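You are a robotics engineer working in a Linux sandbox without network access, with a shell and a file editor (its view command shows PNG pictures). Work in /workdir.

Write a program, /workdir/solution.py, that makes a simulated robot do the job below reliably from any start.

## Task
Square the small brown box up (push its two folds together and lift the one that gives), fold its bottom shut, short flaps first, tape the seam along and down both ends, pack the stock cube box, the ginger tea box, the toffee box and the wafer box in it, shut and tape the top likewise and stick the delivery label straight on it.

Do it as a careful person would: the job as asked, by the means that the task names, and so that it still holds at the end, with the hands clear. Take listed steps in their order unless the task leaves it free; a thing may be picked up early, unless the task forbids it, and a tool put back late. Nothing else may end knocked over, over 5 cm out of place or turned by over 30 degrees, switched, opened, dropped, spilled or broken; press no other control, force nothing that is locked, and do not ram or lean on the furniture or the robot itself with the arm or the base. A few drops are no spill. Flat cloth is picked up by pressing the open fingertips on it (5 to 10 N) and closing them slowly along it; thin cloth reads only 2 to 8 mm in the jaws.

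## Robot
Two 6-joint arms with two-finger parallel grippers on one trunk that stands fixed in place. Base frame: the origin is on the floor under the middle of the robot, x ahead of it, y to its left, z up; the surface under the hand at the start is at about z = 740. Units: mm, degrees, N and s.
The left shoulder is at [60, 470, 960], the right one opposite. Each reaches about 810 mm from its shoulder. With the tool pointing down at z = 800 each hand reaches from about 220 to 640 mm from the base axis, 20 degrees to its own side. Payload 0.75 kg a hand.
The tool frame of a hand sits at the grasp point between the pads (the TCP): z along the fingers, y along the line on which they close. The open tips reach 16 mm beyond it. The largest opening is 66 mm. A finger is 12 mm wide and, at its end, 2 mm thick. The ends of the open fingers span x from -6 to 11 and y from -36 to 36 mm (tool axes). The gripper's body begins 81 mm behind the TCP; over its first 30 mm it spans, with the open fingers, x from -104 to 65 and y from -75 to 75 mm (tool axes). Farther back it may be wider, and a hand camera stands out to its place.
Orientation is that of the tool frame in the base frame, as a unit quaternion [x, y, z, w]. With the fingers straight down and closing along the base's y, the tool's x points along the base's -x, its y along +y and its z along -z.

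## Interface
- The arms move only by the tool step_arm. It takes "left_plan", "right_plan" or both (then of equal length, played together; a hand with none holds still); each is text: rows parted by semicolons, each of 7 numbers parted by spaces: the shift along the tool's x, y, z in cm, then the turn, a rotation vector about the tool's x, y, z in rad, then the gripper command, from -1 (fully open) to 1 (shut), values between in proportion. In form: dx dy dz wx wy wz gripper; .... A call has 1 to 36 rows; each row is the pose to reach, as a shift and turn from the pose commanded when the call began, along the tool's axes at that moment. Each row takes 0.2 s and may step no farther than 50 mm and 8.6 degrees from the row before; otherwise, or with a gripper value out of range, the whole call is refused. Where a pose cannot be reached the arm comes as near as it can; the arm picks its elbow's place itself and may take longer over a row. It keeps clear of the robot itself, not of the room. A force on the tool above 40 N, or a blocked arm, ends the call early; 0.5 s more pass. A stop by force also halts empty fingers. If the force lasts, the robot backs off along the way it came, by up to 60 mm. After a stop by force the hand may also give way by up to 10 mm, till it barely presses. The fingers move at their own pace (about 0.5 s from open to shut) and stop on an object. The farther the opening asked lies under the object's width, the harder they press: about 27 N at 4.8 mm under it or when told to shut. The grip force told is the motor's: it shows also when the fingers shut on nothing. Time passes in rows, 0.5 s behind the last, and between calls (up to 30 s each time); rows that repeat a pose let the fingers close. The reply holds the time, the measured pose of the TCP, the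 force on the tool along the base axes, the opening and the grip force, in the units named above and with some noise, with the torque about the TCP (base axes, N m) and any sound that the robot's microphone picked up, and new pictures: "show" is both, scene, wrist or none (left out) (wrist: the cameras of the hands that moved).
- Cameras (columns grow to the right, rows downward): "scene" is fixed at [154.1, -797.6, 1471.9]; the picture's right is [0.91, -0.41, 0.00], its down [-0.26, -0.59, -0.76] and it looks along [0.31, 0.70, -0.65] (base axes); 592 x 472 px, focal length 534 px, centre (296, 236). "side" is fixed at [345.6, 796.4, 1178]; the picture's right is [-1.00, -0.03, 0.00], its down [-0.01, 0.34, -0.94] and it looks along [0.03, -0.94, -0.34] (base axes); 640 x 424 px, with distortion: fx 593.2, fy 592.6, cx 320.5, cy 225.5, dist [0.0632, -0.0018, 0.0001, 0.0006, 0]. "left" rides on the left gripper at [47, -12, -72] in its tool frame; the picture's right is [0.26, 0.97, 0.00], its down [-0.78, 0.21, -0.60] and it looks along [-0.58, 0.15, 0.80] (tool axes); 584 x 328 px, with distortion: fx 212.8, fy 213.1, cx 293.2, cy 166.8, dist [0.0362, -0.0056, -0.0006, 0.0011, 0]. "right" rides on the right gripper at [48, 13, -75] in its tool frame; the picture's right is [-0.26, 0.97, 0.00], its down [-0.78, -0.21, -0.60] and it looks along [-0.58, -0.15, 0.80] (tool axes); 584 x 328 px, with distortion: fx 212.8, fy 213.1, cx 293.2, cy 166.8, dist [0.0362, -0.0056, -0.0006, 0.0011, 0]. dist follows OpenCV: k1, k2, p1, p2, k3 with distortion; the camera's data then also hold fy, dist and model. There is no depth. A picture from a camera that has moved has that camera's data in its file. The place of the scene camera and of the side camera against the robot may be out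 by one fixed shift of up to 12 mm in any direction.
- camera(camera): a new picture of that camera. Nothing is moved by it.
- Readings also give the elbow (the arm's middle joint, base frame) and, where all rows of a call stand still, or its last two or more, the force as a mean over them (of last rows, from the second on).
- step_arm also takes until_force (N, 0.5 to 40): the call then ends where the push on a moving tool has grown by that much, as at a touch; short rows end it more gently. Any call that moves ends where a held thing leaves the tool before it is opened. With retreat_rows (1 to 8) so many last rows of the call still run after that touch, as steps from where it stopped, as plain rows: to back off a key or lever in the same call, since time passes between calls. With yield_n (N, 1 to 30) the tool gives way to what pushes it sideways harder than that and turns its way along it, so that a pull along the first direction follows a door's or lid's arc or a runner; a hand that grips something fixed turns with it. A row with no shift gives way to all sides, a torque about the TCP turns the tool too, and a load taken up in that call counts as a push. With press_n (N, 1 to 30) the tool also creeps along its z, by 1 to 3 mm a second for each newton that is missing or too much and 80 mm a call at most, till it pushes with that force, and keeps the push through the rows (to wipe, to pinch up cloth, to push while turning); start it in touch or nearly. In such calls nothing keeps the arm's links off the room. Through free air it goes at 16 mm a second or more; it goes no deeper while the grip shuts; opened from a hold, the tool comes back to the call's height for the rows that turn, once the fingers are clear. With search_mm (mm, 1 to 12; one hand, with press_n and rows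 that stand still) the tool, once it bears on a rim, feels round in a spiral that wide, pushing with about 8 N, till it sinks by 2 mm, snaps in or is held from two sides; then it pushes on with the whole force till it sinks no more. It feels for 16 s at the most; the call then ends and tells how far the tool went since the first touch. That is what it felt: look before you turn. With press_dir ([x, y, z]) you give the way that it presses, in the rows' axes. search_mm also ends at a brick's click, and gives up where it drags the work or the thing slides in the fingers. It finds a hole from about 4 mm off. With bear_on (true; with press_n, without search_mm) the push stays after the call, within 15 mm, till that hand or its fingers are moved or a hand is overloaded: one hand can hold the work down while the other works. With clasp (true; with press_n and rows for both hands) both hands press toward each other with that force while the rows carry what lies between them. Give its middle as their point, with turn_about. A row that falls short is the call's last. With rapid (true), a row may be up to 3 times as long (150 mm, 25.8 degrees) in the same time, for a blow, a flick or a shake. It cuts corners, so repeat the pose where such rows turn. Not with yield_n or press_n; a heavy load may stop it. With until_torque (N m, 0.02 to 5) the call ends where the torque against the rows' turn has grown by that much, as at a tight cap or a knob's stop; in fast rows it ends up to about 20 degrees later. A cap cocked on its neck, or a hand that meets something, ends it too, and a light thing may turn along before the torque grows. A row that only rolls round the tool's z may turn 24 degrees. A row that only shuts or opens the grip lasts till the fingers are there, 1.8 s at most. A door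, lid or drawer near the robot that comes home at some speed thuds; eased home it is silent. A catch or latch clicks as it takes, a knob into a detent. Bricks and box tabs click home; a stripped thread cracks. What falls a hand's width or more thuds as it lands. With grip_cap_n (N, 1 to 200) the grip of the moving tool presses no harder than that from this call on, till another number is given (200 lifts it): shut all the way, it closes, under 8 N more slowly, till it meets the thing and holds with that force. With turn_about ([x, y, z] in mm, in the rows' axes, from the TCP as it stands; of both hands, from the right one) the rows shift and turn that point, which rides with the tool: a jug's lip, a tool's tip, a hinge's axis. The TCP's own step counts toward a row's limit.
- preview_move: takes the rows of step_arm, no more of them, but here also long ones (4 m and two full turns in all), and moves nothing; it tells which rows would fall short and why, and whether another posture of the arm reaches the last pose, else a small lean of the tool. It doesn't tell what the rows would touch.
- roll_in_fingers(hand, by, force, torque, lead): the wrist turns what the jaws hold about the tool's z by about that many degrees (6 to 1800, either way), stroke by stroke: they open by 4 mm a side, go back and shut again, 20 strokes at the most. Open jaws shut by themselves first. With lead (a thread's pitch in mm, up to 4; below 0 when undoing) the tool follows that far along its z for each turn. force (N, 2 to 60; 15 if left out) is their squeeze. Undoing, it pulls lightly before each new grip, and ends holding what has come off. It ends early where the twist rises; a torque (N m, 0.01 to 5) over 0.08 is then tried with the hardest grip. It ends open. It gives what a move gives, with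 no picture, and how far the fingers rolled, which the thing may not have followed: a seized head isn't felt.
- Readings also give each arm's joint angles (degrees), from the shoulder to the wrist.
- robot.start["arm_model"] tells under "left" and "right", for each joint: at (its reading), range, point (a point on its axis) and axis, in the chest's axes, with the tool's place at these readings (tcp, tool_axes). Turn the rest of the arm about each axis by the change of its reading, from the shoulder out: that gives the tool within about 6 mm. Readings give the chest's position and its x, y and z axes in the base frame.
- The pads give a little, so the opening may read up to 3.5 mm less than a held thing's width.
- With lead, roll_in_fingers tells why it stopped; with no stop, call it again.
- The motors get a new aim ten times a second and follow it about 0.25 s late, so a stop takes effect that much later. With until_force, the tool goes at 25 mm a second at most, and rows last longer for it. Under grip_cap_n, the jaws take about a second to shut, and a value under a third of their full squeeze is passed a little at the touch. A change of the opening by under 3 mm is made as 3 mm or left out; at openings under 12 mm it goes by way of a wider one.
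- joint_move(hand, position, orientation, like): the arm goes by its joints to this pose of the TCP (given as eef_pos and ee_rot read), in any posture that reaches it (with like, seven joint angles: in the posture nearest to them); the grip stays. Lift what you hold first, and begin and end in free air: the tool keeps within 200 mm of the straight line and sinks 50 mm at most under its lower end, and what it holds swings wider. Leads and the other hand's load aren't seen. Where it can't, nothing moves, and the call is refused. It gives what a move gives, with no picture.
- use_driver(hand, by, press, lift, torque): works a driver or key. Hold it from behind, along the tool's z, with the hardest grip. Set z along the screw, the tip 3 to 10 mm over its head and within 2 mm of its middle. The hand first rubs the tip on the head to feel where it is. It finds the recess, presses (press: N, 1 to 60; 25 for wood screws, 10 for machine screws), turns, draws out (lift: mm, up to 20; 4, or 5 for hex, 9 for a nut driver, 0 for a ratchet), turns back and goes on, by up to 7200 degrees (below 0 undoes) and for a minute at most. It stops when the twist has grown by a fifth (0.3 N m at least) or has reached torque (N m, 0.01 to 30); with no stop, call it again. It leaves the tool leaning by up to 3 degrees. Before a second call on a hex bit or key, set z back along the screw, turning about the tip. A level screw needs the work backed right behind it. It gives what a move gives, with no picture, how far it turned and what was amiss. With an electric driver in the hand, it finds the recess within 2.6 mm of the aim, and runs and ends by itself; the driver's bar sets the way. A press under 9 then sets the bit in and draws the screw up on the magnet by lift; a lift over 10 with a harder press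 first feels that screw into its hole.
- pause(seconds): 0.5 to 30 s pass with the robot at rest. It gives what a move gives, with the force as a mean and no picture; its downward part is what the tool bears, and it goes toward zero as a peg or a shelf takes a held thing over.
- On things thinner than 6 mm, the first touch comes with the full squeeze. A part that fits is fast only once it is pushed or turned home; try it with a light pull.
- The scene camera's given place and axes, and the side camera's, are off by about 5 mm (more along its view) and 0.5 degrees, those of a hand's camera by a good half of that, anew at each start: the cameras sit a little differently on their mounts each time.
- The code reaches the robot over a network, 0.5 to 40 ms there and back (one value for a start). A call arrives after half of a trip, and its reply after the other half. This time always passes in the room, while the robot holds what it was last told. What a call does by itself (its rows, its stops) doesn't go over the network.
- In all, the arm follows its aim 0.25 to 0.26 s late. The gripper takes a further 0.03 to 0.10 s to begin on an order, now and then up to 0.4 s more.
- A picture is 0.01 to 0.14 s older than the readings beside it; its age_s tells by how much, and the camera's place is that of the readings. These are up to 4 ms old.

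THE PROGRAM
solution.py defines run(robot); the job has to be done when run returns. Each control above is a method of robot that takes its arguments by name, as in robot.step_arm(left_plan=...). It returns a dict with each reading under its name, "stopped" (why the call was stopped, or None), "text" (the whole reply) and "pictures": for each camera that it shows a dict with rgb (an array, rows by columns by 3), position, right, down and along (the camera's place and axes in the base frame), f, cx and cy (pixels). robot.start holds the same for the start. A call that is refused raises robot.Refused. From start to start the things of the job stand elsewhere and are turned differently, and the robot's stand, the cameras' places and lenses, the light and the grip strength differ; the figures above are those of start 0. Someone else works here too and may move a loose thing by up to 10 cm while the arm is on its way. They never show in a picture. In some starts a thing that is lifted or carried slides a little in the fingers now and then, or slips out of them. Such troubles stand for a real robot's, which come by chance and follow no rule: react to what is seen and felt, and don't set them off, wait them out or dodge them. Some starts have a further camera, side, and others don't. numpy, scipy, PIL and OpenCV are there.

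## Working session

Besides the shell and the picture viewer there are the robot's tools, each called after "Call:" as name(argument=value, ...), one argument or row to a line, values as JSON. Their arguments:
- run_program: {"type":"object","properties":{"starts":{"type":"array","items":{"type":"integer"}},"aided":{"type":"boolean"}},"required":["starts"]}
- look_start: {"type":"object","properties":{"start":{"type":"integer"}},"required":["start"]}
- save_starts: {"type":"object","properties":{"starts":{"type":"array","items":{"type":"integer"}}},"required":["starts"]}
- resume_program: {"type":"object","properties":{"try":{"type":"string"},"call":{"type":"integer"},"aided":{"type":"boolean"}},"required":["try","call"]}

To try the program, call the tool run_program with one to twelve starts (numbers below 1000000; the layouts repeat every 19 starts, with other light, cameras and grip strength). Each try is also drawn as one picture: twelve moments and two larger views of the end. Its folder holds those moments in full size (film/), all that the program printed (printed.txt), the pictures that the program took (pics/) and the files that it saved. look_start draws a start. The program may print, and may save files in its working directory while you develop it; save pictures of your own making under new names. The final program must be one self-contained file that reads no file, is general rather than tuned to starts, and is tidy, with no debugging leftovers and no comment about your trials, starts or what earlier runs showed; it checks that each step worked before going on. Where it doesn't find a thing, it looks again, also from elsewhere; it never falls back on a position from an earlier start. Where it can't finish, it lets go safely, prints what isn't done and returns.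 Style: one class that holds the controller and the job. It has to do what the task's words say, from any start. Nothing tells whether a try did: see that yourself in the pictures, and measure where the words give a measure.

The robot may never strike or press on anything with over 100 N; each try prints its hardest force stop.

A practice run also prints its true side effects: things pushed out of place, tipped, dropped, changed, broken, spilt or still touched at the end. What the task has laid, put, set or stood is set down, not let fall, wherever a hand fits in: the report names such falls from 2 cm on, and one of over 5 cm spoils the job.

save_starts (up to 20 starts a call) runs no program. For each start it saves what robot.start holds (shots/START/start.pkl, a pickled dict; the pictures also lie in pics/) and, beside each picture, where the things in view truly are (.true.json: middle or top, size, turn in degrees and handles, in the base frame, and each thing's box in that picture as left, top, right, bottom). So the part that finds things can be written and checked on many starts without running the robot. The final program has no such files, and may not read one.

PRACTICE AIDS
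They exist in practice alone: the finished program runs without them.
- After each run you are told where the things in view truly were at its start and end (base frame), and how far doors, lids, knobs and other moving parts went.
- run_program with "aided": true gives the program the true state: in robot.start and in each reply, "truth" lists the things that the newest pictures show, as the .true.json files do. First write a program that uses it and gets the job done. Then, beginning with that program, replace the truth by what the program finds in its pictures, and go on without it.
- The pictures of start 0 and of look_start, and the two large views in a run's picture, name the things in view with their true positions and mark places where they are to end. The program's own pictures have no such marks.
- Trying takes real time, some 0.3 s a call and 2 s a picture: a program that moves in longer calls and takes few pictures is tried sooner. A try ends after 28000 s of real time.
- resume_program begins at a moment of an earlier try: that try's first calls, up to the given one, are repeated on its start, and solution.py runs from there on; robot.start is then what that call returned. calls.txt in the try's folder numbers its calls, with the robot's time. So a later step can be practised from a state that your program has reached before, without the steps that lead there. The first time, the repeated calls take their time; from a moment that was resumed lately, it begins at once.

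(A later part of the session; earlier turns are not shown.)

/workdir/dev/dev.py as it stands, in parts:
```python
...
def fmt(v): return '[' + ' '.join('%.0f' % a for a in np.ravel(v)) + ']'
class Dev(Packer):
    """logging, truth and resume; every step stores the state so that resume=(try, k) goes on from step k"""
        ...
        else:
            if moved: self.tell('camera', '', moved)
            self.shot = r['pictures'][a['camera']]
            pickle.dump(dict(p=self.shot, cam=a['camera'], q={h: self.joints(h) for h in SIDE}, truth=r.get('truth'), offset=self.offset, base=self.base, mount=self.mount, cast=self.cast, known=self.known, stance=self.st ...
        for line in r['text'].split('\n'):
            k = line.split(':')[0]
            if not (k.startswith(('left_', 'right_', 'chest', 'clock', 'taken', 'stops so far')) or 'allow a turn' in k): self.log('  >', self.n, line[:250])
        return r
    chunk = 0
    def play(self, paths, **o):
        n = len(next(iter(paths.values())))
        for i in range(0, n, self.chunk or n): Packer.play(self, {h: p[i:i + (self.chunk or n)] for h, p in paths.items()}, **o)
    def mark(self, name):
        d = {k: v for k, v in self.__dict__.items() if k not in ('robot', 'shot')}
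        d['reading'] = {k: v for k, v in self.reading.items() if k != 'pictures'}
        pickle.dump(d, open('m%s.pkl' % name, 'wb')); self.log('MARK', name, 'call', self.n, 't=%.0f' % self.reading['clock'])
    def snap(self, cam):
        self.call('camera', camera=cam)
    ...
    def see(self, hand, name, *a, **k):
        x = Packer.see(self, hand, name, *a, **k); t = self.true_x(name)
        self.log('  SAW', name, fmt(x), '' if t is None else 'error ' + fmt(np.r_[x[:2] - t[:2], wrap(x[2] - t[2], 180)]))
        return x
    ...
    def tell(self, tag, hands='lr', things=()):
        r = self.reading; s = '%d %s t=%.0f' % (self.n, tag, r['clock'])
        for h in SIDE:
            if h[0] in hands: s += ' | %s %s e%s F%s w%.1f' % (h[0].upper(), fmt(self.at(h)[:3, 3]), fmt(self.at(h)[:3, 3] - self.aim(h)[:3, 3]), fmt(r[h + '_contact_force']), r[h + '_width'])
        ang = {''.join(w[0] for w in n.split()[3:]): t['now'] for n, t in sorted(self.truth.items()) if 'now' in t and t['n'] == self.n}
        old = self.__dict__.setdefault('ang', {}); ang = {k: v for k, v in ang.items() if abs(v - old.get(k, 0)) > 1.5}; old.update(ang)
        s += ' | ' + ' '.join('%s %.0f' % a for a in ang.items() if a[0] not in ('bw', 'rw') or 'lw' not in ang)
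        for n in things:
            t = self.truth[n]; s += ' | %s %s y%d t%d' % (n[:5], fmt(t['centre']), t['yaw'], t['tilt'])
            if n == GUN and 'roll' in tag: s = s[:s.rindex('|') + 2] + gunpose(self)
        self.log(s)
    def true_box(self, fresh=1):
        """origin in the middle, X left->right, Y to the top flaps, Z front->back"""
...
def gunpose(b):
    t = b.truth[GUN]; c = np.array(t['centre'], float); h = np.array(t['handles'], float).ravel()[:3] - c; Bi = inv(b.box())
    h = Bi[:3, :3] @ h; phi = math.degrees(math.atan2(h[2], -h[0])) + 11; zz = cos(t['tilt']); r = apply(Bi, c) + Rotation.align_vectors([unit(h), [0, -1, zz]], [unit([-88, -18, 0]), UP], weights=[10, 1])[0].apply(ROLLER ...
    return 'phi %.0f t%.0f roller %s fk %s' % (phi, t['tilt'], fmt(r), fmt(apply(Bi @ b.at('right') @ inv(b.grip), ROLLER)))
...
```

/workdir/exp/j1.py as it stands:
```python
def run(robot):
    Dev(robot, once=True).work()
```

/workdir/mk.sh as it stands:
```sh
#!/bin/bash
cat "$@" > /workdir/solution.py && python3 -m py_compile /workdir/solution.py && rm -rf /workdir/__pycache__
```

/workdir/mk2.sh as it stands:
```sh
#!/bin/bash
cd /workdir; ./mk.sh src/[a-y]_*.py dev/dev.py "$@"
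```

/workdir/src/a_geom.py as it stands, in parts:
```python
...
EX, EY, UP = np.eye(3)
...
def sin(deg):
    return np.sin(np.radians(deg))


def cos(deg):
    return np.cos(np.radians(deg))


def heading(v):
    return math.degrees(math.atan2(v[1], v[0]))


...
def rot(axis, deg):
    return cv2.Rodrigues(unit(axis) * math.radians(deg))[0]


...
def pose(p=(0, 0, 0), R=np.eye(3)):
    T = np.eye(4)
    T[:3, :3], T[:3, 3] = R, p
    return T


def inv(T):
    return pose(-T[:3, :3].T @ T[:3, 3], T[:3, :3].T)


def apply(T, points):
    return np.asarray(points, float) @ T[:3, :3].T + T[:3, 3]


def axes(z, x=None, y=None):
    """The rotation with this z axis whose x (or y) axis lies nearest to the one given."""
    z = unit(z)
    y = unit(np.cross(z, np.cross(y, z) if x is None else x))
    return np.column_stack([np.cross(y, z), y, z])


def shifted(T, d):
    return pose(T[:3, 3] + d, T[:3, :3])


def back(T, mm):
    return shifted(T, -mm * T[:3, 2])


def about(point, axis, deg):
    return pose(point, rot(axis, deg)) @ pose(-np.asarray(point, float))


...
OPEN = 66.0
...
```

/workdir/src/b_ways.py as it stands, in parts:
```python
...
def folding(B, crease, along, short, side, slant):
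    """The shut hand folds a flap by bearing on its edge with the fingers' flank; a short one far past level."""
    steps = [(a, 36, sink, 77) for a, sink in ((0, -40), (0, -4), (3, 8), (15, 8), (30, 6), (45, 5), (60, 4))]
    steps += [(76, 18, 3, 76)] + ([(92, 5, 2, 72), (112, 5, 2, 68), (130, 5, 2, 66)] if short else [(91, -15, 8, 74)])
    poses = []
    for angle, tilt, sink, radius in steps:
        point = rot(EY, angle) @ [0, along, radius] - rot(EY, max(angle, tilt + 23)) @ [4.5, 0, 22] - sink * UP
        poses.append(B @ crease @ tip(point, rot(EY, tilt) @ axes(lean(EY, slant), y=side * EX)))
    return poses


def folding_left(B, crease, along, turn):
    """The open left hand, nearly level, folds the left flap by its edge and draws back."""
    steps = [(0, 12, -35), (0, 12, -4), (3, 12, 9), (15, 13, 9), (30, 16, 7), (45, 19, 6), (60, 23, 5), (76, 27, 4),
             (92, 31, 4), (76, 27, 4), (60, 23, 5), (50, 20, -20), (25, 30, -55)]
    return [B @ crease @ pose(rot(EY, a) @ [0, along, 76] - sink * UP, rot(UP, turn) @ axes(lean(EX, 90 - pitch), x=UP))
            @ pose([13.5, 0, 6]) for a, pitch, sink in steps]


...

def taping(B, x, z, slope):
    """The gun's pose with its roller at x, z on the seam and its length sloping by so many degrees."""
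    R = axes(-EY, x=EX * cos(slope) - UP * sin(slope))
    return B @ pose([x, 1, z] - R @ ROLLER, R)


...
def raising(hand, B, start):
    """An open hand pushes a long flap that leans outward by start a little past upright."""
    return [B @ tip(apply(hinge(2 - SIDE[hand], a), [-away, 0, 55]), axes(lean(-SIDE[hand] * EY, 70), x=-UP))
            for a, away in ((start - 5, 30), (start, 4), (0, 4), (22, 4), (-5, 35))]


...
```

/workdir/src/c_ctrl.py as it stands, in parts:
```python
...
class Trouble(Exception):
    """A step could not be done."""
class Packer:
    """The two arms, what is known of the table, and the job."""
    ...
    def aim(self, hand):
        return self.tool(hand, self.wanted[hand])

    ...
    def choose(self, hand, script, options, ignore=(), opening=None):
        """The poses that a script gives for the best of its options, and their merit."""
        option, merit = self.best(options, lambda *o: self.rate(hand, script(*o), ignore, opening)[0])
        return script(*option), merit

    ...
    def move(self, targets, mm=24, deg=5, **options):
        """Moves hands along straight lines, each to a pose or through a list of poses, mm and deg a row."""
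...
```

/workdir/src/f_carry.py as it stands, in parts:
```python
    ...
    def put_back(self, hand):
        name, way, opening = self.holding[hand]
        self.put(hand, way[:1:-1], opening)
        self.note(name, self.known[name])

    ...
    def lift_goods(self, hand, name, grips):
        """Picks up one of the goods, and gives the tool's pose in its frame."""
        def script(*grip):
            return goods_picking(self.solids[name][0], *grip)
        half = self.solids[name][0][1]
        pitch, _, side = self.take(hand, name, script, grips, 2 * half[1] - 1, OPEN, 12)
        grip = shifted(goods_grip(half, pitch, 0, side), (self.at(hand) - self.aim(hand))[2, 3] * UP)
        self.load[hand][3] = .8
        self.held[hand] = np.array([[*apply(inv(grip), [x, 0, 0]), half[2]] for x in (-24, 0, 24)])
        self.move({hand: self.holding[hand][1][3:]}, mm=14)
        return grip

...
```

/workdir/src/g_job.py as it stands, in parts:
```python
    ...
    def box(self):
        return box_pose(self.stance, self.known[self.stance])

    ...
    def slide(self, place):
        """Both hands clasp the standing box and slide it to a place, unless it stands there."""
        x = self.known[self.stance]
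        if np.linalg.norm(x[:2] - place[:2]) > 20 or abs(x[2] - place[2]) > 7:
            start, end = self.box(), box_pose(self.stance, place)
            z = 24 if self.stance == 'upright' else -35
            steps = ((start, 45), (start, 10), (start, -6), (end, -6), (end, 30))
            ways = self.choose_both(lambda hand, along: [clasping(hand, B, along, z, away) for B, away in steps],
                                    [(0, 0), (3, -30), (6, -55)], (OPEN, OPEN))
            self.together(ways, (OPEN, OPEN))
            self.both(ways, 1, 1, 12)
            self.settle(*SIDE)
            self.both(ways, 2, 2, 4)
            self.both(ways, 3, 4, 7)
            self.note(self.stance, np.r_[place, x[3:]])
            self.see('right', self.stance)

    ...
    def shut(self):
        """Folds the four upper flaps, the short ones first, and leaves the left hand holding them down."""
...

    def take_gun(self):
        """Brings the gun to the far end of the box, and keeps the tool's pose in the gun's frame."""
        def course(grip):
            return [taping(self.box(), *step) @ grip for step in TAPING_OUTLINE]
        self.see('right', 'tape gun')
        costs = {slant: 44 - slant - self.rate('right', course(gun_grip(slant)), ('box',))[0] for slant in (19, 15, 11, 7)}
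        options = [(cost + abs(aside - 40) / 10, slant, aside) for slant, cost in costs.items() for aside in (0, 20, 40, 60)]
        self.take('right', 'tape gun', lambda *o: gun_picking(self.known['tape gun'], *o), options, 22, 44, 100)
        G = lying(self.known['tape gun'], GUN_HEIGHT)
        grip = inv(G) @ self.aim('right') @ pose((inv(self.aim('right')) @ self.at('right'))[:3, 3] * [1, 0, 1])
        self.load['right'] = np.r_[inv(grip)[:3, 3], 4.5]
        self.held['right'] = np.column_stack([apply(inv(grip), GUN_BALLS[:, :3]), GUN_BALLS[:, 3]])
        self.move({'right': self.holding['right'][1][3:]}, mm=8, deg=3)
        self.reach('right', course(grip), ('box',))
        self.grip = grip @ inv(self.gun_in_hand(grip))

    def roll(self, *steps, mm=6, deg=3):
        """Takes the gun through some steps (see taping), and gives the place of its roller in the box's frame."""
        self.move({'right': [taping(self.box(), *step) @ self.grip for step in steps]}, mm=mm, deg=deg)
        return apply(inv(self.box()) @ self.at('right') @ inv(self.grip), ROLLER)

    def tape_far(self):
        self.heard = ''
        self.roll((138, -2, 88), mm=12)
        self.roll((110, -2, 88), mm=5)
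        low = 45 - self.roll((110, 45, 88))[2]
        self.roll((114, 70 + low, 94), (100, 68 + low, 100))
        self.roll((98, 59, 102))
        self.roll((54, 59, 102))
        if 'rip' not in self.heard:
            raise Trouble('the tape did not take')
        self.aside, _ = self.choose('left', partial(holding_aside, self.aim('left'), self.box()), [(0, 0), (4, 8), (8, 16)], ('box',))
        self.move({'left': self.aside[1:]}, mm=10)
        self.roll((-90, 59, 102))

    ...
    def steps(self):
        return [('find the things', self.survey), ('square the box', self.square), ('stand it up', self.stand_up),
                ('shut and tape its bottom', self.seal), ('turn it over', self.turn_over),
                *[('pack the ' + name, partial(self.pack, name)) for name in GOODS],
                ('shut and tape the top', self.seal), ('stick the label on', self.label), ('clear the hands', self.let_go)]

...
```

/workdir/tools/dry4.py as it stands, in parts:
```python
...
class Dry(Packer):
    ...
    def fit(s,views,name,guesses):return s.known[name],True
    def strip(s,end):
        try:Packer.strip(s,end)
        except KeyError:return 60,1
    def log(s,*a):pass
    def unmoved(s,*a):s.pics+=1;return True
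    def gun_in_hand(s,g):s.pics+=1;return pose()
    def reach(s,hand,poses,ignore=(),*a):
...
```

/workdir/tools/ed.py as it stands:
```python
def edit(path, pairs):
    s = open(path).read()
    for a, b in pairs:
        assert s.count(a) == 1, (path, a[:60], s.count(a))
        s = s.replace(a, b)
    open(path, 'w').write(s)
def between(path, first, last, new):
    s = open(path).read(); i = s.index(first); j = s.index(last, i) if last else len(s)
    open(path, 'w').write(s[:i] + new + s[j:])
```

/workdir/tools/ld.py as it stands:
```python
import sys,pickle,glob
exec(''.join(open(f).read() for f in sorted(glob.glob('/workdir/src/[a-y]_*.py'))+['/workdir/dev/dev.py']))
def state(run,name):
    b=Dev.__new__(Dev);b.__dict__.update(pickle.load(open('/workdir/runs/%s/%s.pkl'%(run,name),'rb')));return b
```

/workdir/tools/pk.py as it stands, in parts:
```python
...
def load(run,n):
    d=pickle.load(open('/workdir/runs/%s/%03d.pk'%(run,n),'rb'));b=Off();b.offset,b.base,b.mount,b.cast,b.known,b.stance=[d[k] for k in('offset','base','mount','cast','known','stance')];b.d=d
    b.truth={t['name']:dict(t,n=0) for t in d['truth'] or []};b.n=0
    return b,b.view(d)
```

```bash
cd /workdir && cat > /tmp/p2.py <<'EOF'
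exec(open('/workdir/tools/ed.py').read())
edit('src/b_ways.py', [('''def taping(B, x, z, slope):
    """The gun's pose with its roller at x, z on the seam and its length sloping by so many degrees."""
    R = axes(-EY, x=EX * cos(slope) - UP * sin(slope))
''', '''def taping(B, x, z, slope, askew=0):
    """The gun's pose with its roller at x, z on the seam and its length sloping by so many degrees."""
    R = axes(-EY, x=EX * cos(slope) - UP * sin(slope)) @ rot(EY, askew)
'''),
("steps = [(0, 12, -35), (0, 12, -4), (3, 12, 9), (15, 13, 9),", "steps = [(-4, 4, -35), (-4, 4, -4), (0, 5, 8), (15, 11, 9),"),
("((0, -40), (0, -4), (3, 8), (15, 8)", "((-3, -40), (-3, -4), (3, 8), (15, 8)"),
("(start, 4), (0, 4), (22, 4), (-5, 35))", "(start, 4), (-8, 4), (9, 4), (-12, 35))"),
('''pushes a long flap that leans outward by start a little past upright."""''', '''pushes a long flap that leans outward by start nearly upright: farther, it would bar the short ones."""''')])
between('src/g_job.py', '    def tape_far(', '    def strip(', '''    def roll_wall(self, end, slope, first, last):
        """Rolls along an end wall from one height to another, pressing harder till tape is heard to unroll."""
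        for x in self.depths:
            self.roll((130 * end, first, slope), (x * end, first, slope))
            self.heard = ''
            self.roll((x * end, (first + last) / 2, slope), mm=4)
            if 'rip' in self.heard:
                return self.roll(((x - 3) * end, last, slope))
        raise Trouble('the tape does not take')

    def tape(self):
        """Runs the gun up the far end, along the seam and down the near end, and cuts the tape there."""
        self.take_gun()
        self.roll((138, -2, 88), mm=12)
        low = 45 - self.roll_wall(1, 88, -2, 45)[2]
        self.roll((112, 70 + low, 94), (103, 64 + low, 100), (101, 58, 102), (54, 58, 102))
        aside, _ = self.choose('left', partial(holding_aside, self.aim('left'), self.box()), [(0, 0), (4, 8), (8, 16)], ('box',))
        self.move({'left': aside[1:]}, mm=10)
        self.roll((-90, 58, 102))
        askew = max(0, math.degrees(math.asin(self.grip[0, 2])) - 12)
        self.roll((-108, 61, 98), (-127, 65, 84, askew / 2), (-127, 65, 70, askew), (-127, 65, 56, askew),
                  (-127, 65, 42, askew), (-127, 63, 28))
        self.roll_wall(-1, 28, 56, 18)
        self.roll((-113, 12, 44), (-114, 5, 56))
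        self.move({'right': [shifted(self.aim('right'), self.box()[:3, :3] @ d) for d in ([-36, 0, 0], [-46, 0, 40])]}, mm=10)
        self.move({'left': [aside[2], back(aside[2], 100)]})
        self.busy.clear()
        self.put_back('right')
        if 'snap' not in self.heard:
            raise Trouble('the tape was not cut')

''')
edit('src/g_job.py', [("for slant in (19, 15, 11, 7)}", "for slant in (15, 11, 7)}")])
edit('dev/dev.py', [("    chunk = 0\n", "    chunk = 0; depths = (114, 111, 108, 105, 102, 98, 94)\n"),
("        self.log(s)\n", "        if 'roll' in tag: s += ' g%.0f box %s' % (r['right_grasp_force'], fmt(apply(inv(self.box()), self.true_box()[:3, 3])))\n        self.log(s)\n"),
("    def snap(self, cam):", "    def take_gun(self):\n        Packer.take_gun(self); self.snap('scene')\n    def snap(self, cam):")])
edit('tools/dry4.py', [("    def log(s,*a):pass", "    depths=(102,)\n    def log(s,*a):pass"), ("s.pics+=1;return pose()", "s.pics+=1;return pose(R=rot(EY,float(os.environ.get('S',0))))")])
EOF
python3 /tmp/p2.py && ./mk2.sh exp/j1.py && python3 tools/dry4.py 0 1 5 12 4 7 && S=-13 python3 tools/dry4.py 0 1 5 12
```

```text
0 t1003 n328 p63 cpu11 | r tap[15, 0]
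1 t967 n313 p61 cpu11 | r tap[15, 60]
5 t986 n313 p61 cpu10 | r tap[11, 40]
12 t953 n299 p59 cpu10 | r tap[15, 60]
4 t1029 n330 p63 cpu11 | r tap[15, 40]
7 t969 n313 p61 cpu10 | r tap[15, 60]; put:1161 r m-7(e3 c0)
0 t251 n76 p14 cpu3 | r tap[15, 0]; ERR shut and tape its bottom: a move is out of reach ['seal:1537', 'tape:1505', 'move:846']
1 t244 n76 p14 cpu3 | r tap[15, 60]; ERR shut and tape its bottom: a move is out of reach ['seal:1537', 'tape:1505', 'move:846']
5 t247 n76 p14 cpu3 | r tap[11, 40]; ERR shut and tape its bottom: a move is out of reach ['seal:1537', 'tape:1505', 'move:846']
12 t246 n76 p14 cpu2 | r tap[15, 60]; ERR shut and tape its bottom: a move is out of reach ['seal:1537', 'tape:1505', 'move:846']
```

```bash
cd /workdir && sed -i 's/self.roll((-113, 12, 44), (-114, 5, 56))/self.roll((-113, 12, 44, askew \/ 2), (-114, 5, 56, askew))/' src/g_job.py && ./mk2.sh exp/j1.py && S=-13 python3 tools/dry4.py 0 1 5 12
```

```text
0 t1016 n329 p63 cpu10 | r tap[15, 0]; HIT roll:1478 should -8; HIT roll:1478 should -13; HIT tape:1505 should -18; HIT put:1161 should -2
1 t965 n311 p61 cpu11 | r tap[15, 60]; HIT roll:1478 should -8; HIT roll:1478 should -13; HIT tape:1505 should -18
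5 t995 n316 p61 cpu10 | r tap[11, 40]; HIT roll:1478 should -5; HIT tape:1505 should -6
12 t950 n298 p59 cpu11 | r tap[15, 60]; HIT roll:1478 should -8; HIT roll:1478 should -13; HIT tape:1505 should -18
```

Call:
run_program(
  starts=[0,1,5],
  aided=true,
)

```text
start 0: the program ran to its end; ended at 1319 s after 494 calls; force stops 0; side effects: order wafers broken; picture: runs/054_start0/film.png
truly, at the start (base frame, mm): small brown box middle [446.0, -216.0, 742.0], turned -52.0 degrees; stock cube box middle [340.0, 80.0, 755.0], turned -7.0 degrees; small brown box inside top [411.0, -243.0, 818.0], turned -52.0 degrees; ginger tea box middle [362.0, 188.0, 760.0], turned -79.0 degrees; toffee box middle [470.0, 8.0, 756.0], turned 137.0 degrees; wafer box middle [443.0, 196.0, 759.0], turned -95.0 degrees; delivery label middle [559.0, 233.0, 815.0], turned -60.0 degrees; small brown box left bottom flap middle [357.0, -240.0, 748.0], turned to 0.0 degrees (shut 90.0, open 0.0); small brown box front bottom flap middle [376.0, -270.0, 742.0], turned to 0.0 degrees (shut 90.0, open 0.0); small brown box left wall middle [425.0, -188.0, 748.0], turned to 2.0 degrees (shut 90.0, open 0.0); small brown box left top flap middle [492.0, -136.0, 748.0], turned to 0.0 degrees (shut 90.0, open 0.0); label feeder middle [582.0, 246.0, 777.0], turned -60.0 degrees; small brown box back bottom flap middle [468.0, -389.0, 751.0], turned to 0.0 degrees (shut 90.0, open 0.0); small brown box front top flap middle [516.0, -161.0, 742.0], turned to 0.0 degrees (shut 90.0, open 0.0); small brown box back wall middle [538.0, -334.0, 751.0], turned to 178.0 degrees (shut 90.0, open 0.0); small brown box right bottom flap middle [492.0, -414.0, 744.0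], turned to -0.0 degrees (shut 90.0, open 0.0)
truly, at the end (base frame, mm): small brown box middle [396.0, -63.0, 792.0], turned -6.0 degrees; stock cube box middle [340.0, -96.0, 762.0], turned -4.0 degrees; small brown box inside top [389.0, -140.0, 748.0], turned -6.0 degrees; ginger tea box middle [435.0, -192.0, 767.0], turned 177.0 degrees; toffee box middle [337.0, -175.0, 763.0], turned -7.0 degrees; wafer box middle [443.0, -107.0, 766.0], turned -5.0 degrees; delivery label middle [381.0, -142.0, 845.0], turned -99.0 degrees; small brown box back top flap middle [384.0, -178.0, 843.0], turned to 90.2 degrees (shut 90.0, open 0.0); small brown box back wall middle [380.0, -216.0, 792.0], turned to 89.7 degrees (shut 90.0, open 0.0); small brown box left top flap middle [315.0, -132.0, 839.0], turned to 90.0 degrees (shut 90.0, open 0.0); red tape gun middle [508.0, -563.0, 769.0], turned 16.0 degrees; small brown box right top flap middle [461.0, -147.0, 839.0], turned to 90.0 degrees (shut 90.0, open 0.0); small brown box front top flap middle [393.0, -101.0, 843.0], turned to 90.3 degrees (shut 90.0, open 0.0); small brown box left wall middle [277.0, -128.0, 792.0], turned to 90.3 degrees (shut 90.0, open 0.0); small brown box back bottom flap middle [384.0, -178.0, 742.0], turned to 90.0 degrees (shut 90.0, open 0.0)
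truly, parts that move: small brown box left bottom flap turns from 90 (shut) to 0 (open) degrees: 0 at the start, 0 to 135.4 on the way, 89.7 at the end; small brown box front bottom flap turns from 90 (shut) to 0 (open) degrees: 0 at the start, -1.3 to 90.3 on the way, 90 at the end; small brown box left wall turns from 90 (shut) to 0 (open) degrees: 2 at the start, 2 to 90.4 on the way, 90.3 at the end; small brown box left top flap turns from 90 (shut) to 0 (open) degrees: 0 at the start, 0 to 126.5 on the way, 90 at the end; small brown box back bottom flap turns from 90 (shut) to 0 (open) degrees: 0 at the start, -10.8 to 90.3 on the way, 90 at the end; small brown box front top flap turns from 90 (shut) to 0 (open) degrees: 0 at the start, -20.7 to 90.3 on the way, 90.3 at the end; small brown box back wall turns from 90 (shut) to 0 (open) degrees: 178 at the start, 89.6 to 178 on the way, 89.7 at the end; small brown box right bottom flap turns from 90 (shut) to 0 (open) degrees: -0 at the start, -0 to 128.5 on the way, 89.7 at the end
The box is packed, taped and labelled.

start 1: the program ran to its end; ended at 398 s after 143 calls; force stops 0; side effects: order carton back bottom is still touched; order carton front bottom is still touched; order gun is still touched; picture: runs/054_start1/film.png
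truly, at the start (base frame, mm): stock cube box middle [301.0, 81.0, 755.0], turned 11.0 degrees; small brown box inside top [327.0, -147.0, 818.0], turned -64.0 degrees; ginger tea box middle [289.0, 215.0, 760.0], turned 27.0 degrees; toffee box middle [429.0, 60.0, 756.0], turned 164.0 degrees; wafer box middle [425.0, 203.0, 759.0], turned 168.0 degrees; delivery label middle [573.0, 167.0, 815.0], turned -78.0 degrees; small brown box left wall middle [352.0, -96.0, 748.0], turned to 2.0 degrees (shut 90.0, open 0.0); small brown box back wall middle [432.0, -263.0, 751.0], turned to 178.0 degrees (shut 90.0, open 0.0); small brown box front bottom flap middle [288.0, -166.0, 742.0], turned to 0.0 degrees (shut 90.0, open 0.0); small brown box front top flap middle [448.0, -90.0, 742.0], turned to 0.0 degrees (shut 90.0, open 0.0); small brown box left bottom flap middle [276.0, -133.0, 748.0], turned to 0.0 degrees (shut 90.0, open 0.0); small brown box left top flap middle [429.0, -60.0, 748.0], turned to 0.0 degrees (shut 90.0, open 0.0); small brown box back bottom flap middle [352.0, -302.0, 751.0], turned to 0.0 degrees (shut 90.0, open 0.0); small brown box back top flap middle [513.0, -225.0, 751.0], turned to 0.0 degrees (shut 90.0, open 0.0); small brown box right wall middle [448.0, -295.0, 744.0], turned to 2.0 degrees (shut 90.0, open 0.0); small brown box right bottom flap middle [371.0, -332.0, 744.0], turned to -0.0 degrees (shut 90.0, open 0.0)
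truly, at the end (base frame, mm): small brown box middle [384.0, -53.0, 866.0], turned 174.0 degrees; stock cube box middle [299.0, 85.0, 755.0], turned 14.0 degrees; small brown box inside top [376.0, -130.0, 911.0], turned 174.0 degrees; ginger tea box middle [289.0, 215.0, 760.0], turned 27.0 degrees; toffee box middle [429.0, 60.0, 756.0], turned 164.0 degrees; wafer box middle [425.0, 203.0, 759.0], turned 168.0 degrees; delivery label middle [573.0, 167.0, 815.0], turned -78.0 degrees; small brown box back bottom flap middle [372.0, -168.0, 917.0], turned to 90.3 degrees (shut 90.0, open 0.0); small brown box front bottom flap middle [380.0, -91.0, 917.0], turned to 90.3 degrees (shut 90.0, open 0.0); small brown box right bottom flap middle [303.0, -122.0, 913.0], turned to 90.0 degrees (shut 90.0, open 0.0); red tape gun middle [522.0, -148.0, 1018.0], turned 13.0 degrees; small brown box left bottom flap middle [450.0, -138.0, 913.0], turned to 90.0 degrees (shut 90.0, open 0.0); small brown box back wall middle [368.0, -206.0, 866.0], turned to 90.0 degrees (shut 90.0, open 0.0); small brown box right wall middle [265.0, -118.0, 866.0], turned to 90.0 degrees (shut 90.0, open 0.0); small brown box left wall middle [488.0, -142.0, 866.0], turned to 90.0 degrees (shut 90.0, open 0.0); small brown box back top flap middle [369.0, -206.0, 778.0], turned to 0.8 degrees (shut 90.0, open 0.0)
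truly, parts that move: small brown box left wall turns from 90 (shut) to 0 (open) degrees: 2 at the start, 2 to 92.5 on the way, 90 at the end; small brown box back wall turns from 90 (shut) to 0 (open) degrees: 178 at the start, 87.5 to 178 on the way, 90 at the end; small brown box front bottom flap turns from 90 (shut) to 0 (open) degrees: 0 at the start, -1.4 to 90.3 on the way, 90.3 at the end; small brown box front top flap turns from 90 (shut) to 0 (open) degrees: 0 at the start, -0.1 to 4.8 on the way, 1.8 at the end; small brown box left bottom flap turns from 90 (shut) to 0 (open) degrees: 0 at the start, 0 to 124.8 on the way, 90 at the end; small brown box left top flap turns from 90 (shut) to 0 (open) degrees: 0 at the start, 0 to 0 on the way, -0 at the end; small brown box back bottom flap turns from 90 (shut) to 0 (open) degrees: 0 at the start, -9 to 90.3 on the way, 90.3 at the end; small brown box back top flap turns from 90 (shut) to 0 (open) degrees: 0 at the start, -1.5 to 1.7 on the way, 0.8 at the end
Could not shut and tape its bottom: the tape does not take.

start 5: the program ran to its end; ended at 1169 s after 429 calls; force stops 0; side effects: none; picture: runs/054_start5/film.png
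truly, at the start (base frame, mm): small brown box middle [322.0, -156.0, 742.0], turned -75.0 degrees; stock cube box middle [264.0, 54.0, 755.0], turned -14.0 degrees; small brown box inside top [279.0, -168.0, 818.0], turned -75.0 degrees; ginger tea box middle [252.0, 188.0, 760.0], turned -7.0 degrees; toffee box middle [401.0, 119.0, 756.0], turned 4.0 degrees; wafer box middle [391.0, 267.0, 759.0], turned -93.0 degrees; delivery label middle [526.0, 86.0, 815.0], turned -72.0 degrees; small brown box left wall middle [313.0, -122.0, 748.0], turned to 2.0 degrees (shut 90.0, open 0.0); label feeder middle [551.0, 94.0, 777.0], turned -72.0 degrees; small brown box left bottom flap middle [231.0, -144.0, 748.0], turned to 0.0 degrees (shut 90.0, open 0.0); small brown box left top flap middle [395.0, -100.0, 748.0], turned to 0.0 degrees (shut 90.0, open 0.0); small brown box front bottom flap middle [236.0, -179.0, 742.0], turned to 0.0 degrees (shut 90.0, open 0.0); small brown box front top flap middle [408.0, -132.0, 742.0], turned to 0.0 degrees (shut 90.0, open 0.0); small brown box back wall middle [361.0, -300.0, 751.0], turned to 178.0 degrees (shut 90.0, open 0.0); small brown box back bottom flap middle [276.0, -324.0, 751.0], turned to 0.0 degrees (shut 90.0, open 0.0); small brown box back top flap middle [447.0, -277.0, 751.0], turned to 0.0 degrees (shut 90.0, open 0.0)
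truly, at the end (base frame, mm): small brown box middle [393.0, -67.0, 792.0], turned -8.0 degrees; stock cube box middle [340.0, -96.0, 762.0], turned -8.0 degrees; small brown box inside top [382.0, -143.0, 748.0], turned -8.0 degrees; ginger tea box middle [432.0, -197.0, 767.0], turned 176.0 degrees; toffee box middle [325.0, -176.0, 763.0], turned -7.0 degrees; wafer box middle [437.0, -112.0, 766.0], turned -7.0 degrees; delivery label middle [374.0, -141.0, 845.0], turned -100.0 degrees; red tape gun middle [380.0, -547.0, 769.0], turned 1.0 degrees; small brown box back top flap middle [377.0, -182.0, 843.0], turned to 90.3 degrees (shut 90.0, open 0.0); small brown box back wall middle [372.0, -219.0, 792.0], turned to 90.2 degrees (shut 90.0, open 0.0); small brown box left top flap middle [310.0, -133.0, 839.0], turned to 90.0 degrees (shut 90.0, open 0.0); small brown box right top flap middle [455.0, -153.0, 839.0], turned to 90.0 degrees (shut 90.0, open 0.0); small brown box front top flap middle [388.0, -105.0, 843.0], turned to 90.3 degrees (shut 90.0, open 0.0); small brown box left wall middle [272.0, -128.0, 792.0], turned to 89.8 degrees (shut 90.0, open 0.0); small brown box back bottom flap middle [377.0, -182.0, 742.0], turned to 90.0 degrees (shut 90.0, open 0.0)
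truly, parts that move: small brown box left wall turns from 90 (shut) to 0 (open) degrees: 2 at the start, 2 to 91.1 on the way, 89.8 at the end; small brown box left bottom flap turns from 90 (shut) to 0 (open) degrees: 0 at the start, 0 to 134.6 on the way, 89.7 at the end; small brown box left top flap turns from 90 (shut) to 0 (open) degrees: 0 at the start, 0 to 119.7 on the way, 90 at the end; small brown box front bottom flap turns from 90 (shut) to 0 (open) degrees: 0 at the start, -1.5 to 90.3 on the way, 90 at the end; small brown box front top flap turns from 90 (shut) to 0 (open) degrees: 0 at the start, -21.5 to 90.3 on the way, 90.3 at the end; small brown box back wall turns from 90 (shut) to 0 (open) degrees: 178 at the start, 88.9 to 178 on the way, 90.2 at the end; small brown box back bottom flap turns from 90 (shut) to 0 (open) degrees: 0 at the start, -11 to 90.3 on the way, 90 at the end; small brown box back top flap turns from 90 (shut) to 0 (open) degrees: 0 at the start, -24.8 to 90.3 on the way, 90.3 at the end
The box is packed, taped and labelled.
```

```bash
cd /workdir; for s in 1 5; do echo == $s; for a in $(grep -h 'fit.*gun_in_hand' runs/054_start$s/log.txt | cut -d' ' -f2); do ./lt 054_start$s $a $((a+32)) 'travel|put|strip|turn_over|label|SAW|hue' | cut -c1-120 | sed -E 's/ g2[0-9]//'; done; done; grep -h STRIP runs/054_start0/log.txt
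```

```text
== 1
fit 126 tape/take_gun/gun_in_hand:1474 [-0. 3.1 3. ] hits [41] of [95] doubt 0.2
128 F[2 0 -4] w21.8 phi 89 t91 [133 9 -10] fk [135 -2 -9] box [4 4 0]
129 F[11 1 -5] w22.1 phi 85 t92 [128 7 -10] fk [127 -5 -9] box [4 4 0]
130 F[3 0 -7] w22.1 phi 85 t92 [127 8 11] fk [125 -5 13] box [4 4 0]
131 F[10 1 -4] w22.1 phi 84 t93 [127 9 -10] fk [123 -5 -9] box [4 4 0] < rip
132 F[4 0 -7] w22.1 phi 83 t92 [128 7 11] fk [122 -6 13] box [4 4 0]
133 F[11 1 -5] w22.4 phi 83 t93 [129 9 -12] fk [120 -5 -9] box [4 4 0]
134 F[4 1 -7] w22.4 phi 83 t93 [126 10 9] fk [119 -5 12] box [4 4 0]
135 F[11 2 -6] w22.6 phi 82 t93 [128 11 -12] fk [118 -5 -8] box [4 4 0]
136 F[5 1 -8] w22.6 phi 82 t93 [127 11 8] fk [117 -6 12] box [4 4 0]
137 F[11 0 -4] w22.6 phi 82 t94 [127 13 -13] fk [117 -6 -9] box [4 4 0]
138 F[6 -1 -8] w22.6 phi 81 t93 [126 12 8] fk [115 -5 13] box [3 3 0]
139 F[10 0 -4] w22.9 phi 80 t94 [129 13 -16] fk [113 -6 -9] box [3 4 0]
140 F[6 0 -6] w22.9 phi 80 t94 [129 13 5] fk [113 -6 12] box [3 4 0]
141 F[10 1 -4] w23.1 phi 80 t94 [127 14 -17] fk [109 -5 -8] box [3 4 0]
142 F[6 0 -8] w23.1 phi 79 t94 [127 13 5] fk [109 -6 13] box [3 4 0]
TROUBLE 142 shut and tape its bottom Trouble('the tape does not take') ['seal:1537', 'tape:1495', 'roll_wall:1489']
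== 5
fit 124 tape/take_gun/gun_in_hand:1474 [11.3 4.9 -2.1] hits [33] of [79] doubt 0.4
126 F[7 2 -5] w21.8 phi 90 t91 [133 -2 -9] fk [134 -1 -11] g33 box [0 -5 0]
127 F[11 2 -5] w21.8 phi 86 t92 [124 -4 -9] fk [125 -4 -9] g33 box [0 -5 0]
128 F[4 0 -8] w21.8 phi 86 t92 [124 -3 12] fk [125 -4 12] g33 box [0 -5 0]
129 F[10 1 -6] w21.8 phi 86 t92 [124 -4 -8] fk [124 -4 -9] g33 box [0 -5 0]
130 F[4 -2 -7] w21.8 phi 86 t92 [124 -4 13] fk [124 -5 12] g33 box [0 -5 0]
131 F[10 1 -5] w21.8 phi 85 t92 [123 -3 -8] fk [122 -5 -9] g33 box [0 -5 0]
132 F[4 -1 -7] w22.2 phi 85 t92 [123 -4 12] fk [120 -5 12] g33 box [-1 -5 0] < rip
133 F[5 -1 -7] w22.2 phi 85 t92 [122 -3 35] fk [119 -5 35] g33 box [-1 -5 0] < rip
134 F[6 1 2] w21.8 phi 105 t92 [45 -2 67] fk [50 4 63] g33 box [-1 -5 0] < rip, rip
135 tape:1498 L [408 -68 934] F[2 -2 14]
136 F[4 2 2] w21.8 phi 105 t92 [-98 -1 66] fk [-94 4 63] g33 box [-1 -5 0] < rip, rip, rip, rip
137 F[2 4 -4] w21.8 phi 59 t95 [-135 0 58] fk [-130 0 59] g33 box [-1 -5 0]
138 F[2 -3 -4] w21.8 phi 31 t90 [-133 -3 51] fk [-130 0 55] g33 box [-1 -5 0]
139 F[-6 4 -5] w21.8 phi 33 t91 [-128 -3 40] fk [-123 2 46] g33 box [0 -5 0] < rip
140 F[-5 1 -1] w21.8 phi 33 t91 [-127 -5 21] fk [-122 2 28] g33 box [0 -5 0] < rip
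141 F[-5 1 -1] w21.8 phi 33 t91 [-127 -5 3] fk [-121 3 10] g33 box [0 -5 0] < rip
142 F[-5 1 -3] w21.8 phi 61 t95 [-136 -5 -1] fk [-126 4 2] g33 box [0 -6 0] < snap
143 tape:1505 F[0 1 -8] w21.8 red t [160 -130 1047] y0 t93
144 tape:1506 L [414 16 1007] F[4 -4 -1]
STRIP 64 0.09090909090909091 64 1.0
MARK 4 call 156
fit 370 tape/take_gun/gun_in_hand:1474 [-0.9 3.1 0.3] hits [54] of [87] doubt 0.2
372 F[2 0 -3] w21.8 phi 89 t90 [133 -8 -5] fk [136 -2 -4] g33 box [0 -7 0]
373 F[10 1 -5] w21.8 phi 86 t91 [125 -7 -7] fk [124 -6 -8] g33 box [0 -7 0] < rip
374 F[4 -1 -8] w21.8 phi 86 t91 [122 -7 14] fk [124 -4 14] g32 box [0 -7 0]
375 F[10 1 -7] w21.8 phi 85 t92 [125 -7 -8] fk [123 -6 -8] g33 box [0 -7 0]
376 F[3 -1 -8] w21.8 phi 85 t92 [123 -6 13] fk [121 -5 14] g33 box [0 -7 0]
377 F[10 1 -7] w22.2 phi 84 t92 [125 -4 -9] fk [120 -4 -8] g33 box [0 -7 0]
378 F[4 -1 -7] w22.2 phi 84 t92 [124 -4 12] fk [119 -4 13] g33 box [0 -7 0] < snap, rip
379 F[5 -1 -8] w22.2 phi 84 t92 [124 -3 34] fk [118 -5 36] g33 box [0 -7 0] < rip
380 F[6 1 1] w21.8 phi 104 t93 [49 2 66] fk [53 4 65] g33 box [0 -7 0] < rip, rip
381 tape:1498 L [432 -74 860] F[-2 3 16]
382 F[5 2 1] w21.8 phi 104 t93 [-97 3 66] fk [-93 4 65] g33 box [0 -7 0] < rip, rip, rip, rip
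383 F[0 0 0] w21.8 phi 53 t94 [-131 2 57] fk [-129 0 59] g33 box [0 -7 0]
384 F[0 -3 -2] w21.8 phi 31 t91 [-133 1 52] fk [-130 -1 56] g33 box [0 -7 0]
385 F[-4 5 -6] w21.8 phi 33 t91 [-128 0 41] fk [-124 2 47] g33 box [0 -7 0] < rip
386 F[-4 2 -1] w22.2 phi 33 t91 [-128 -3 22] fk [-122 2 29] g33 box [0 -7 0] < rip
387 F[-4 0 -1] w22.2 phi 33 t91 [-127 -3 3] fk [-121 3 11] g33 box [0 -7 0] < rip
388 F[-6 0 -5] w22.2 phi 61 t93 [-136 -5 -3] fk [-125 3 2] g34 box [0 -7 0] < snap
389 tape:1505 F[0 0 -8] w22.2 red t [180 -123 974] y-5 t92
390 tape:1506 L [439 11 933] F[4 -4 -1]
STRIP 94 0.0 94 1.0
MARK 10 call 402
STRIP 59 0.0 64 1.0
STRIP 94 0.7272727272727273 94 1.0
```

View /workdir/runs/054_start5/film.png

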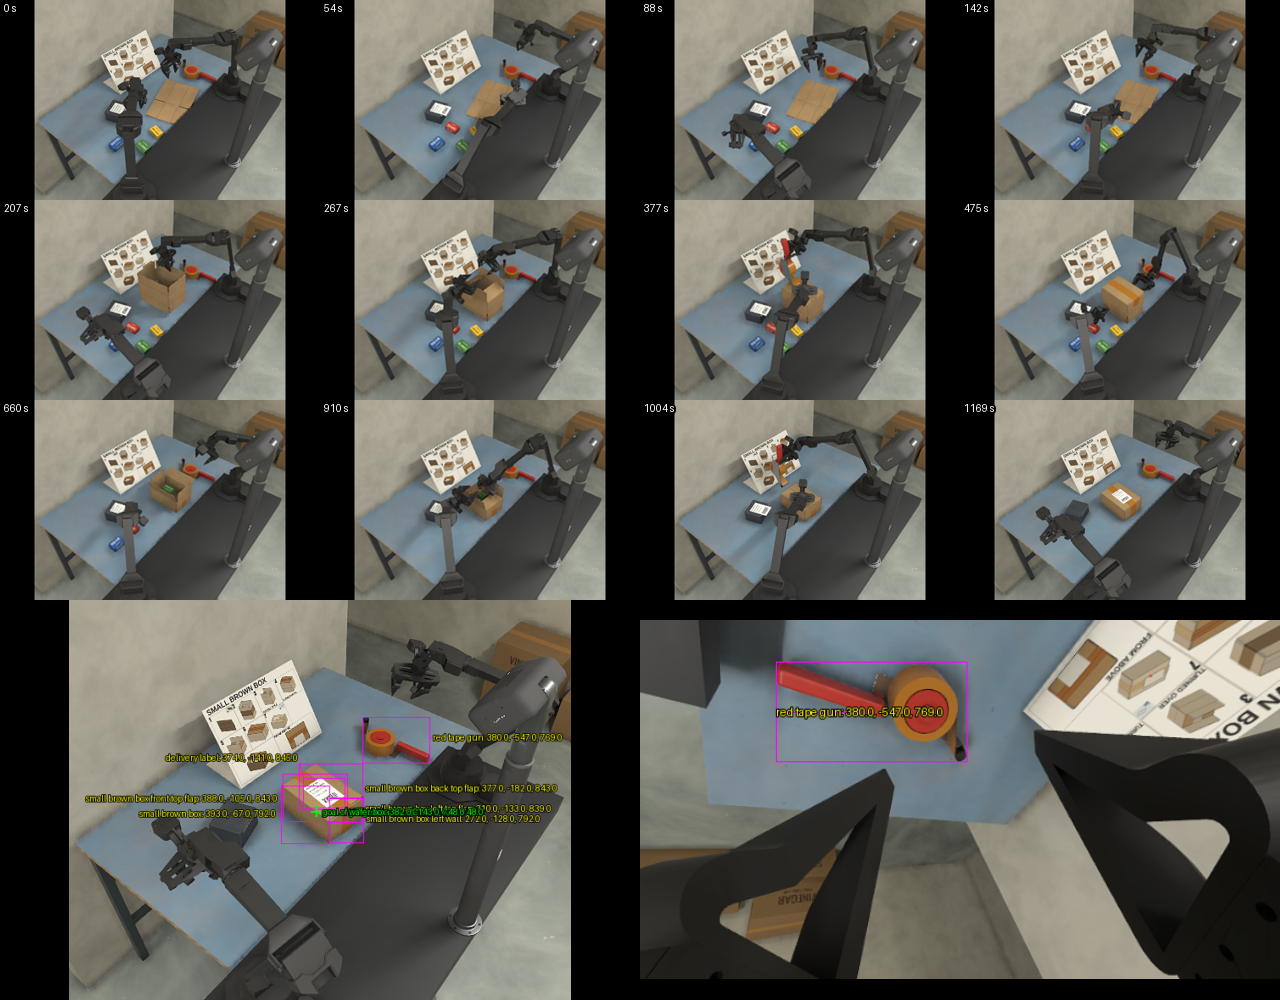

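```bash
cd /workdir && grep MARK runs/054_start0/log.txt | tr '\n' ';'; echo; grep -n 'wafer' runs/054_start0/log.txt | cut -d: -f2- | sed -E 's/ t=[0-9]+//; s/\| (stock|ginge|toffe|small)[^|]*//g' | cut -c1-170 | head -40; grep '^>' runs/054_start0/log.txt | grep -v 'rip\|snap' | head; python3 - <<'EOF'
import pickle
d=pickle.load(open('/workdir/runs/054_start1/127.pk','rb'))
print([t for t in d['truth'] if 'gun' in t['name']])
EOF
```

```text
MARK 0 call 0 t=0;MARK 1 call 46 t=137;MARK 2 call 81 t=230;MARK 3 call 92 t=266;MARK 4 call 188 t=533;MARK 5 call 203 t=578;MARK 6 call 255 t=693;MARK 7 call 290 t=761;MARK 8 call 326 t=840;MARK 9 call 363 t=928;MARK 10 call 468 t=1246;MARK 11 call 492 t=1310;MARK 12 call 494 t=1319;
SAW wafer box [446 193 84 0] error [3 -3 -1]
337 pack/shift_goods/lift_goods/move:1193 | L [442 163 877] e[-1 1 -7] F[-1 1 -4] w48.1 | | wafer [441 179 866] y-95 t1
338 pack/shift_goods/put/reach/travel:876 | L [296 9 873] e[-1 1 -7] F[2 -3 -3] w48.1 | | wafer [306 6 862] y151 t1
339 pack/shift_goods/put/move:1164 | L [298 6 809] e[0 -2 -2] F[1 -2 1] w48.1 | | wafer [308 3 799] y151 t0
340 pack/shift_goods/put/settle:1165 | L [295 10 805] e[-2 3 -7] F[2 -3 0] w48.1 | | wafer [305 8 793] y150 t1
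341 pack/shift_goods/put/move:1166 | L [295 10 769] e[-2 2 -1] F[-1 0 7] w48.3 | | wafer [305 7 759] y150 t0
SAW wafer box [305 5 150 0] error [-0 -2 0]
353 pack/lift_goods/move:1193 | R [326 -8 880] e[1 -1 -4] F[-1 0 -2] w48.1 | | wafer [316 3 868] y150 t0
354 pack/put/reach/travel:876 | R [462 -203 1451] e[3 1 -1] F[2 3 2] w48.1 | | wafer [479 -195 1439] y-44 t98
355 pack/put/reach/travel:876 | R [426 -221 1010] e[1 -0 -1] F[0 1 1] w48.1 | | wafer [446 -214 1003] y-7 t20
356 pack/put/reach/travel:876 | R [407 -227 982] e[1 -1 -3] F[1 1 1] w48.1 | | wafer [426 -219 973] y-1 t17
358 pack/put/move:1164 | R [415 -204 818] e[1 -0 -2] F[1 0 2] w48.1 | | wafer [433 -197 808] y0 t17
360 pack/put/move:1166 | R [413 -200 785] e[-4 1 -2] F[-4 0 5] w47.9 | | wafer [431 -193 775] y-1 t17
361 pack/put/jaws:1168 | R [413 -200 783] e[-4 1 -4] F[-2 -0 4] w62.4 | | wafer [430 -189 766] y-1 t0
371 seal/slide/move:1361 | L [385 -138 821] e[9 6 -0] F[-8 30 9] w66.0 | R [378 -329 821] e[5 -9 -0] F[3 -22 -2] w65.5 | | wafer [437 -194 766] y-1 t0
372 seal/slide/move:1362 | L [401 -21 812] e[-2 1 -9] F[4 -4 -4] w66.0 | R [377 -269 820] e[-0 0 -1] F[2 0 -3] w65.7 | | wafer [454 -111 766] y-6 t0
390 seal/shut/fold/move:1405 | R [468 -148 831] e[-1 4 2] F[-7 -4 5] w0.0 | rtf 132 | wafer [448 -111 766] y-6 t0
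397 seal/shut/move:1428 | R [401 -186 838] e[5 -0 2] F[3 0 5] w65.5 | ltf 94 rtf 96 | wafer [443 -111 766] y-6 t0
401 seal/shut/move:1432 | L [376 -159 854] e[-3 -4 8] F[-4 4 5] w66.0 | ftf 87 ltf 90 rtf 90 | wafer [442 -106 766] y-6 t0
408 seal/shut/fold/move:1405 | R [437 -174 862] e[3 0 8] F[1 -0 7] w0.0 | btf 90 ltf 90 rtf 90 | wafer [443 -104 766] y-5 t0
480 label/move:1560 | L [332 -136 870] e[2 -1 4] F[-1 5 6] w0.1 | | wafer [444 -106 766] y-6 t0 | deliv [386 -142 858] y-99 t2
[{'name': 'red tape gun', 'centre': [575.0, -150.0, 1063.0], 'size': [307.0, 125.0, 58.0], 'yaw': -41.0, 'tilt': 89, 'foot_top_z': [907.0, 1219.0], 'handles': [[555.0, -146.0, 1156.0]]}]
```

```bash
cd /workdir && grep MARK runs/054_start1/log.txt | tr '\n' ';'; cat > /tmp/p3.py <<'EOF'
exec(open('/workdir/tools/ed.py').read())
edit('src/f_carry.py', [("2 * half[1] - 1, OPEN, 12)", "2 * half[1] - 1, OPEN, 6)")])
edit('src/g_job.py', [("(start, 10), (start, -6), (end, -6), (end, 30))", "(start, 10), (start, -2), (end, -2), (end, 30))")])
edit('dev/dev.py', [("r[h + '_width'])\n", "r[h + '_width']) + (' g%.0f' % r[h + '_grasp_force'] if 'jaws' in tag else '')\n"), ("' g%.0f box %s' % (r['right_grasp_force'], ", "' box %s' % (")])
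EOF
python3 /tmp/p3.py; cat > exp/k1.py <<'EOF'
def run(robot):
    b = Dev(robot, resume=('054_start1', 3))
    b.see('right', b.stance); b.slide(b.bench); b.shut(); b.take_gun()
    b.roll((138, -2, 88), mm=12); b.mark('gun'); b.log(b.known['inverted'], b.reading['right_grasp_force'], heading(b.true_box()[:, 0]))
    B = b.box()
    def roll(steps, yaw, mm):
        b.move({'right': [about(apply(B, [x, 0, z]), UP, yaw) @ taping(B, x, z, s) @ b.grip for x, z, s in steps]}, mm=mm, deg=3)
        b.log('    ', steps[-1], yaw, gunpose(b), np.round(b.reading['right_wrist_torque'], 2).tolist())
    for s, x, yaw in ((88, 108, 0), (88, 108, 5), (88, 108, -5), (100, 108, 0), (110, 108, 0)):
        try:
            roll([(140, -2, s)], yaw, 8); roll([(126, -2, s), (x, -2, s)], yaw, 2); roll([(x, 24, s)], yaw, 4); roll([(135, 24, s)], yaw, 8)
        except Trouble as e: b.log(e)
    roll([(140, 85, 100), (100, 85, 102)], 0, 10)
    for k, z in enumerate((72, 68, 66, 64, 62, 60, 58)): roll([(98 - 8 * k, z, 102)], 0, 3)
EOF
./mk2.sh exp/k1.py
```

```text
MARK 0 call 0 t=0;MARK 1 call 47 t=138;MARK 2 call 66 t=194;MARK 3 call 77 t=227;
```

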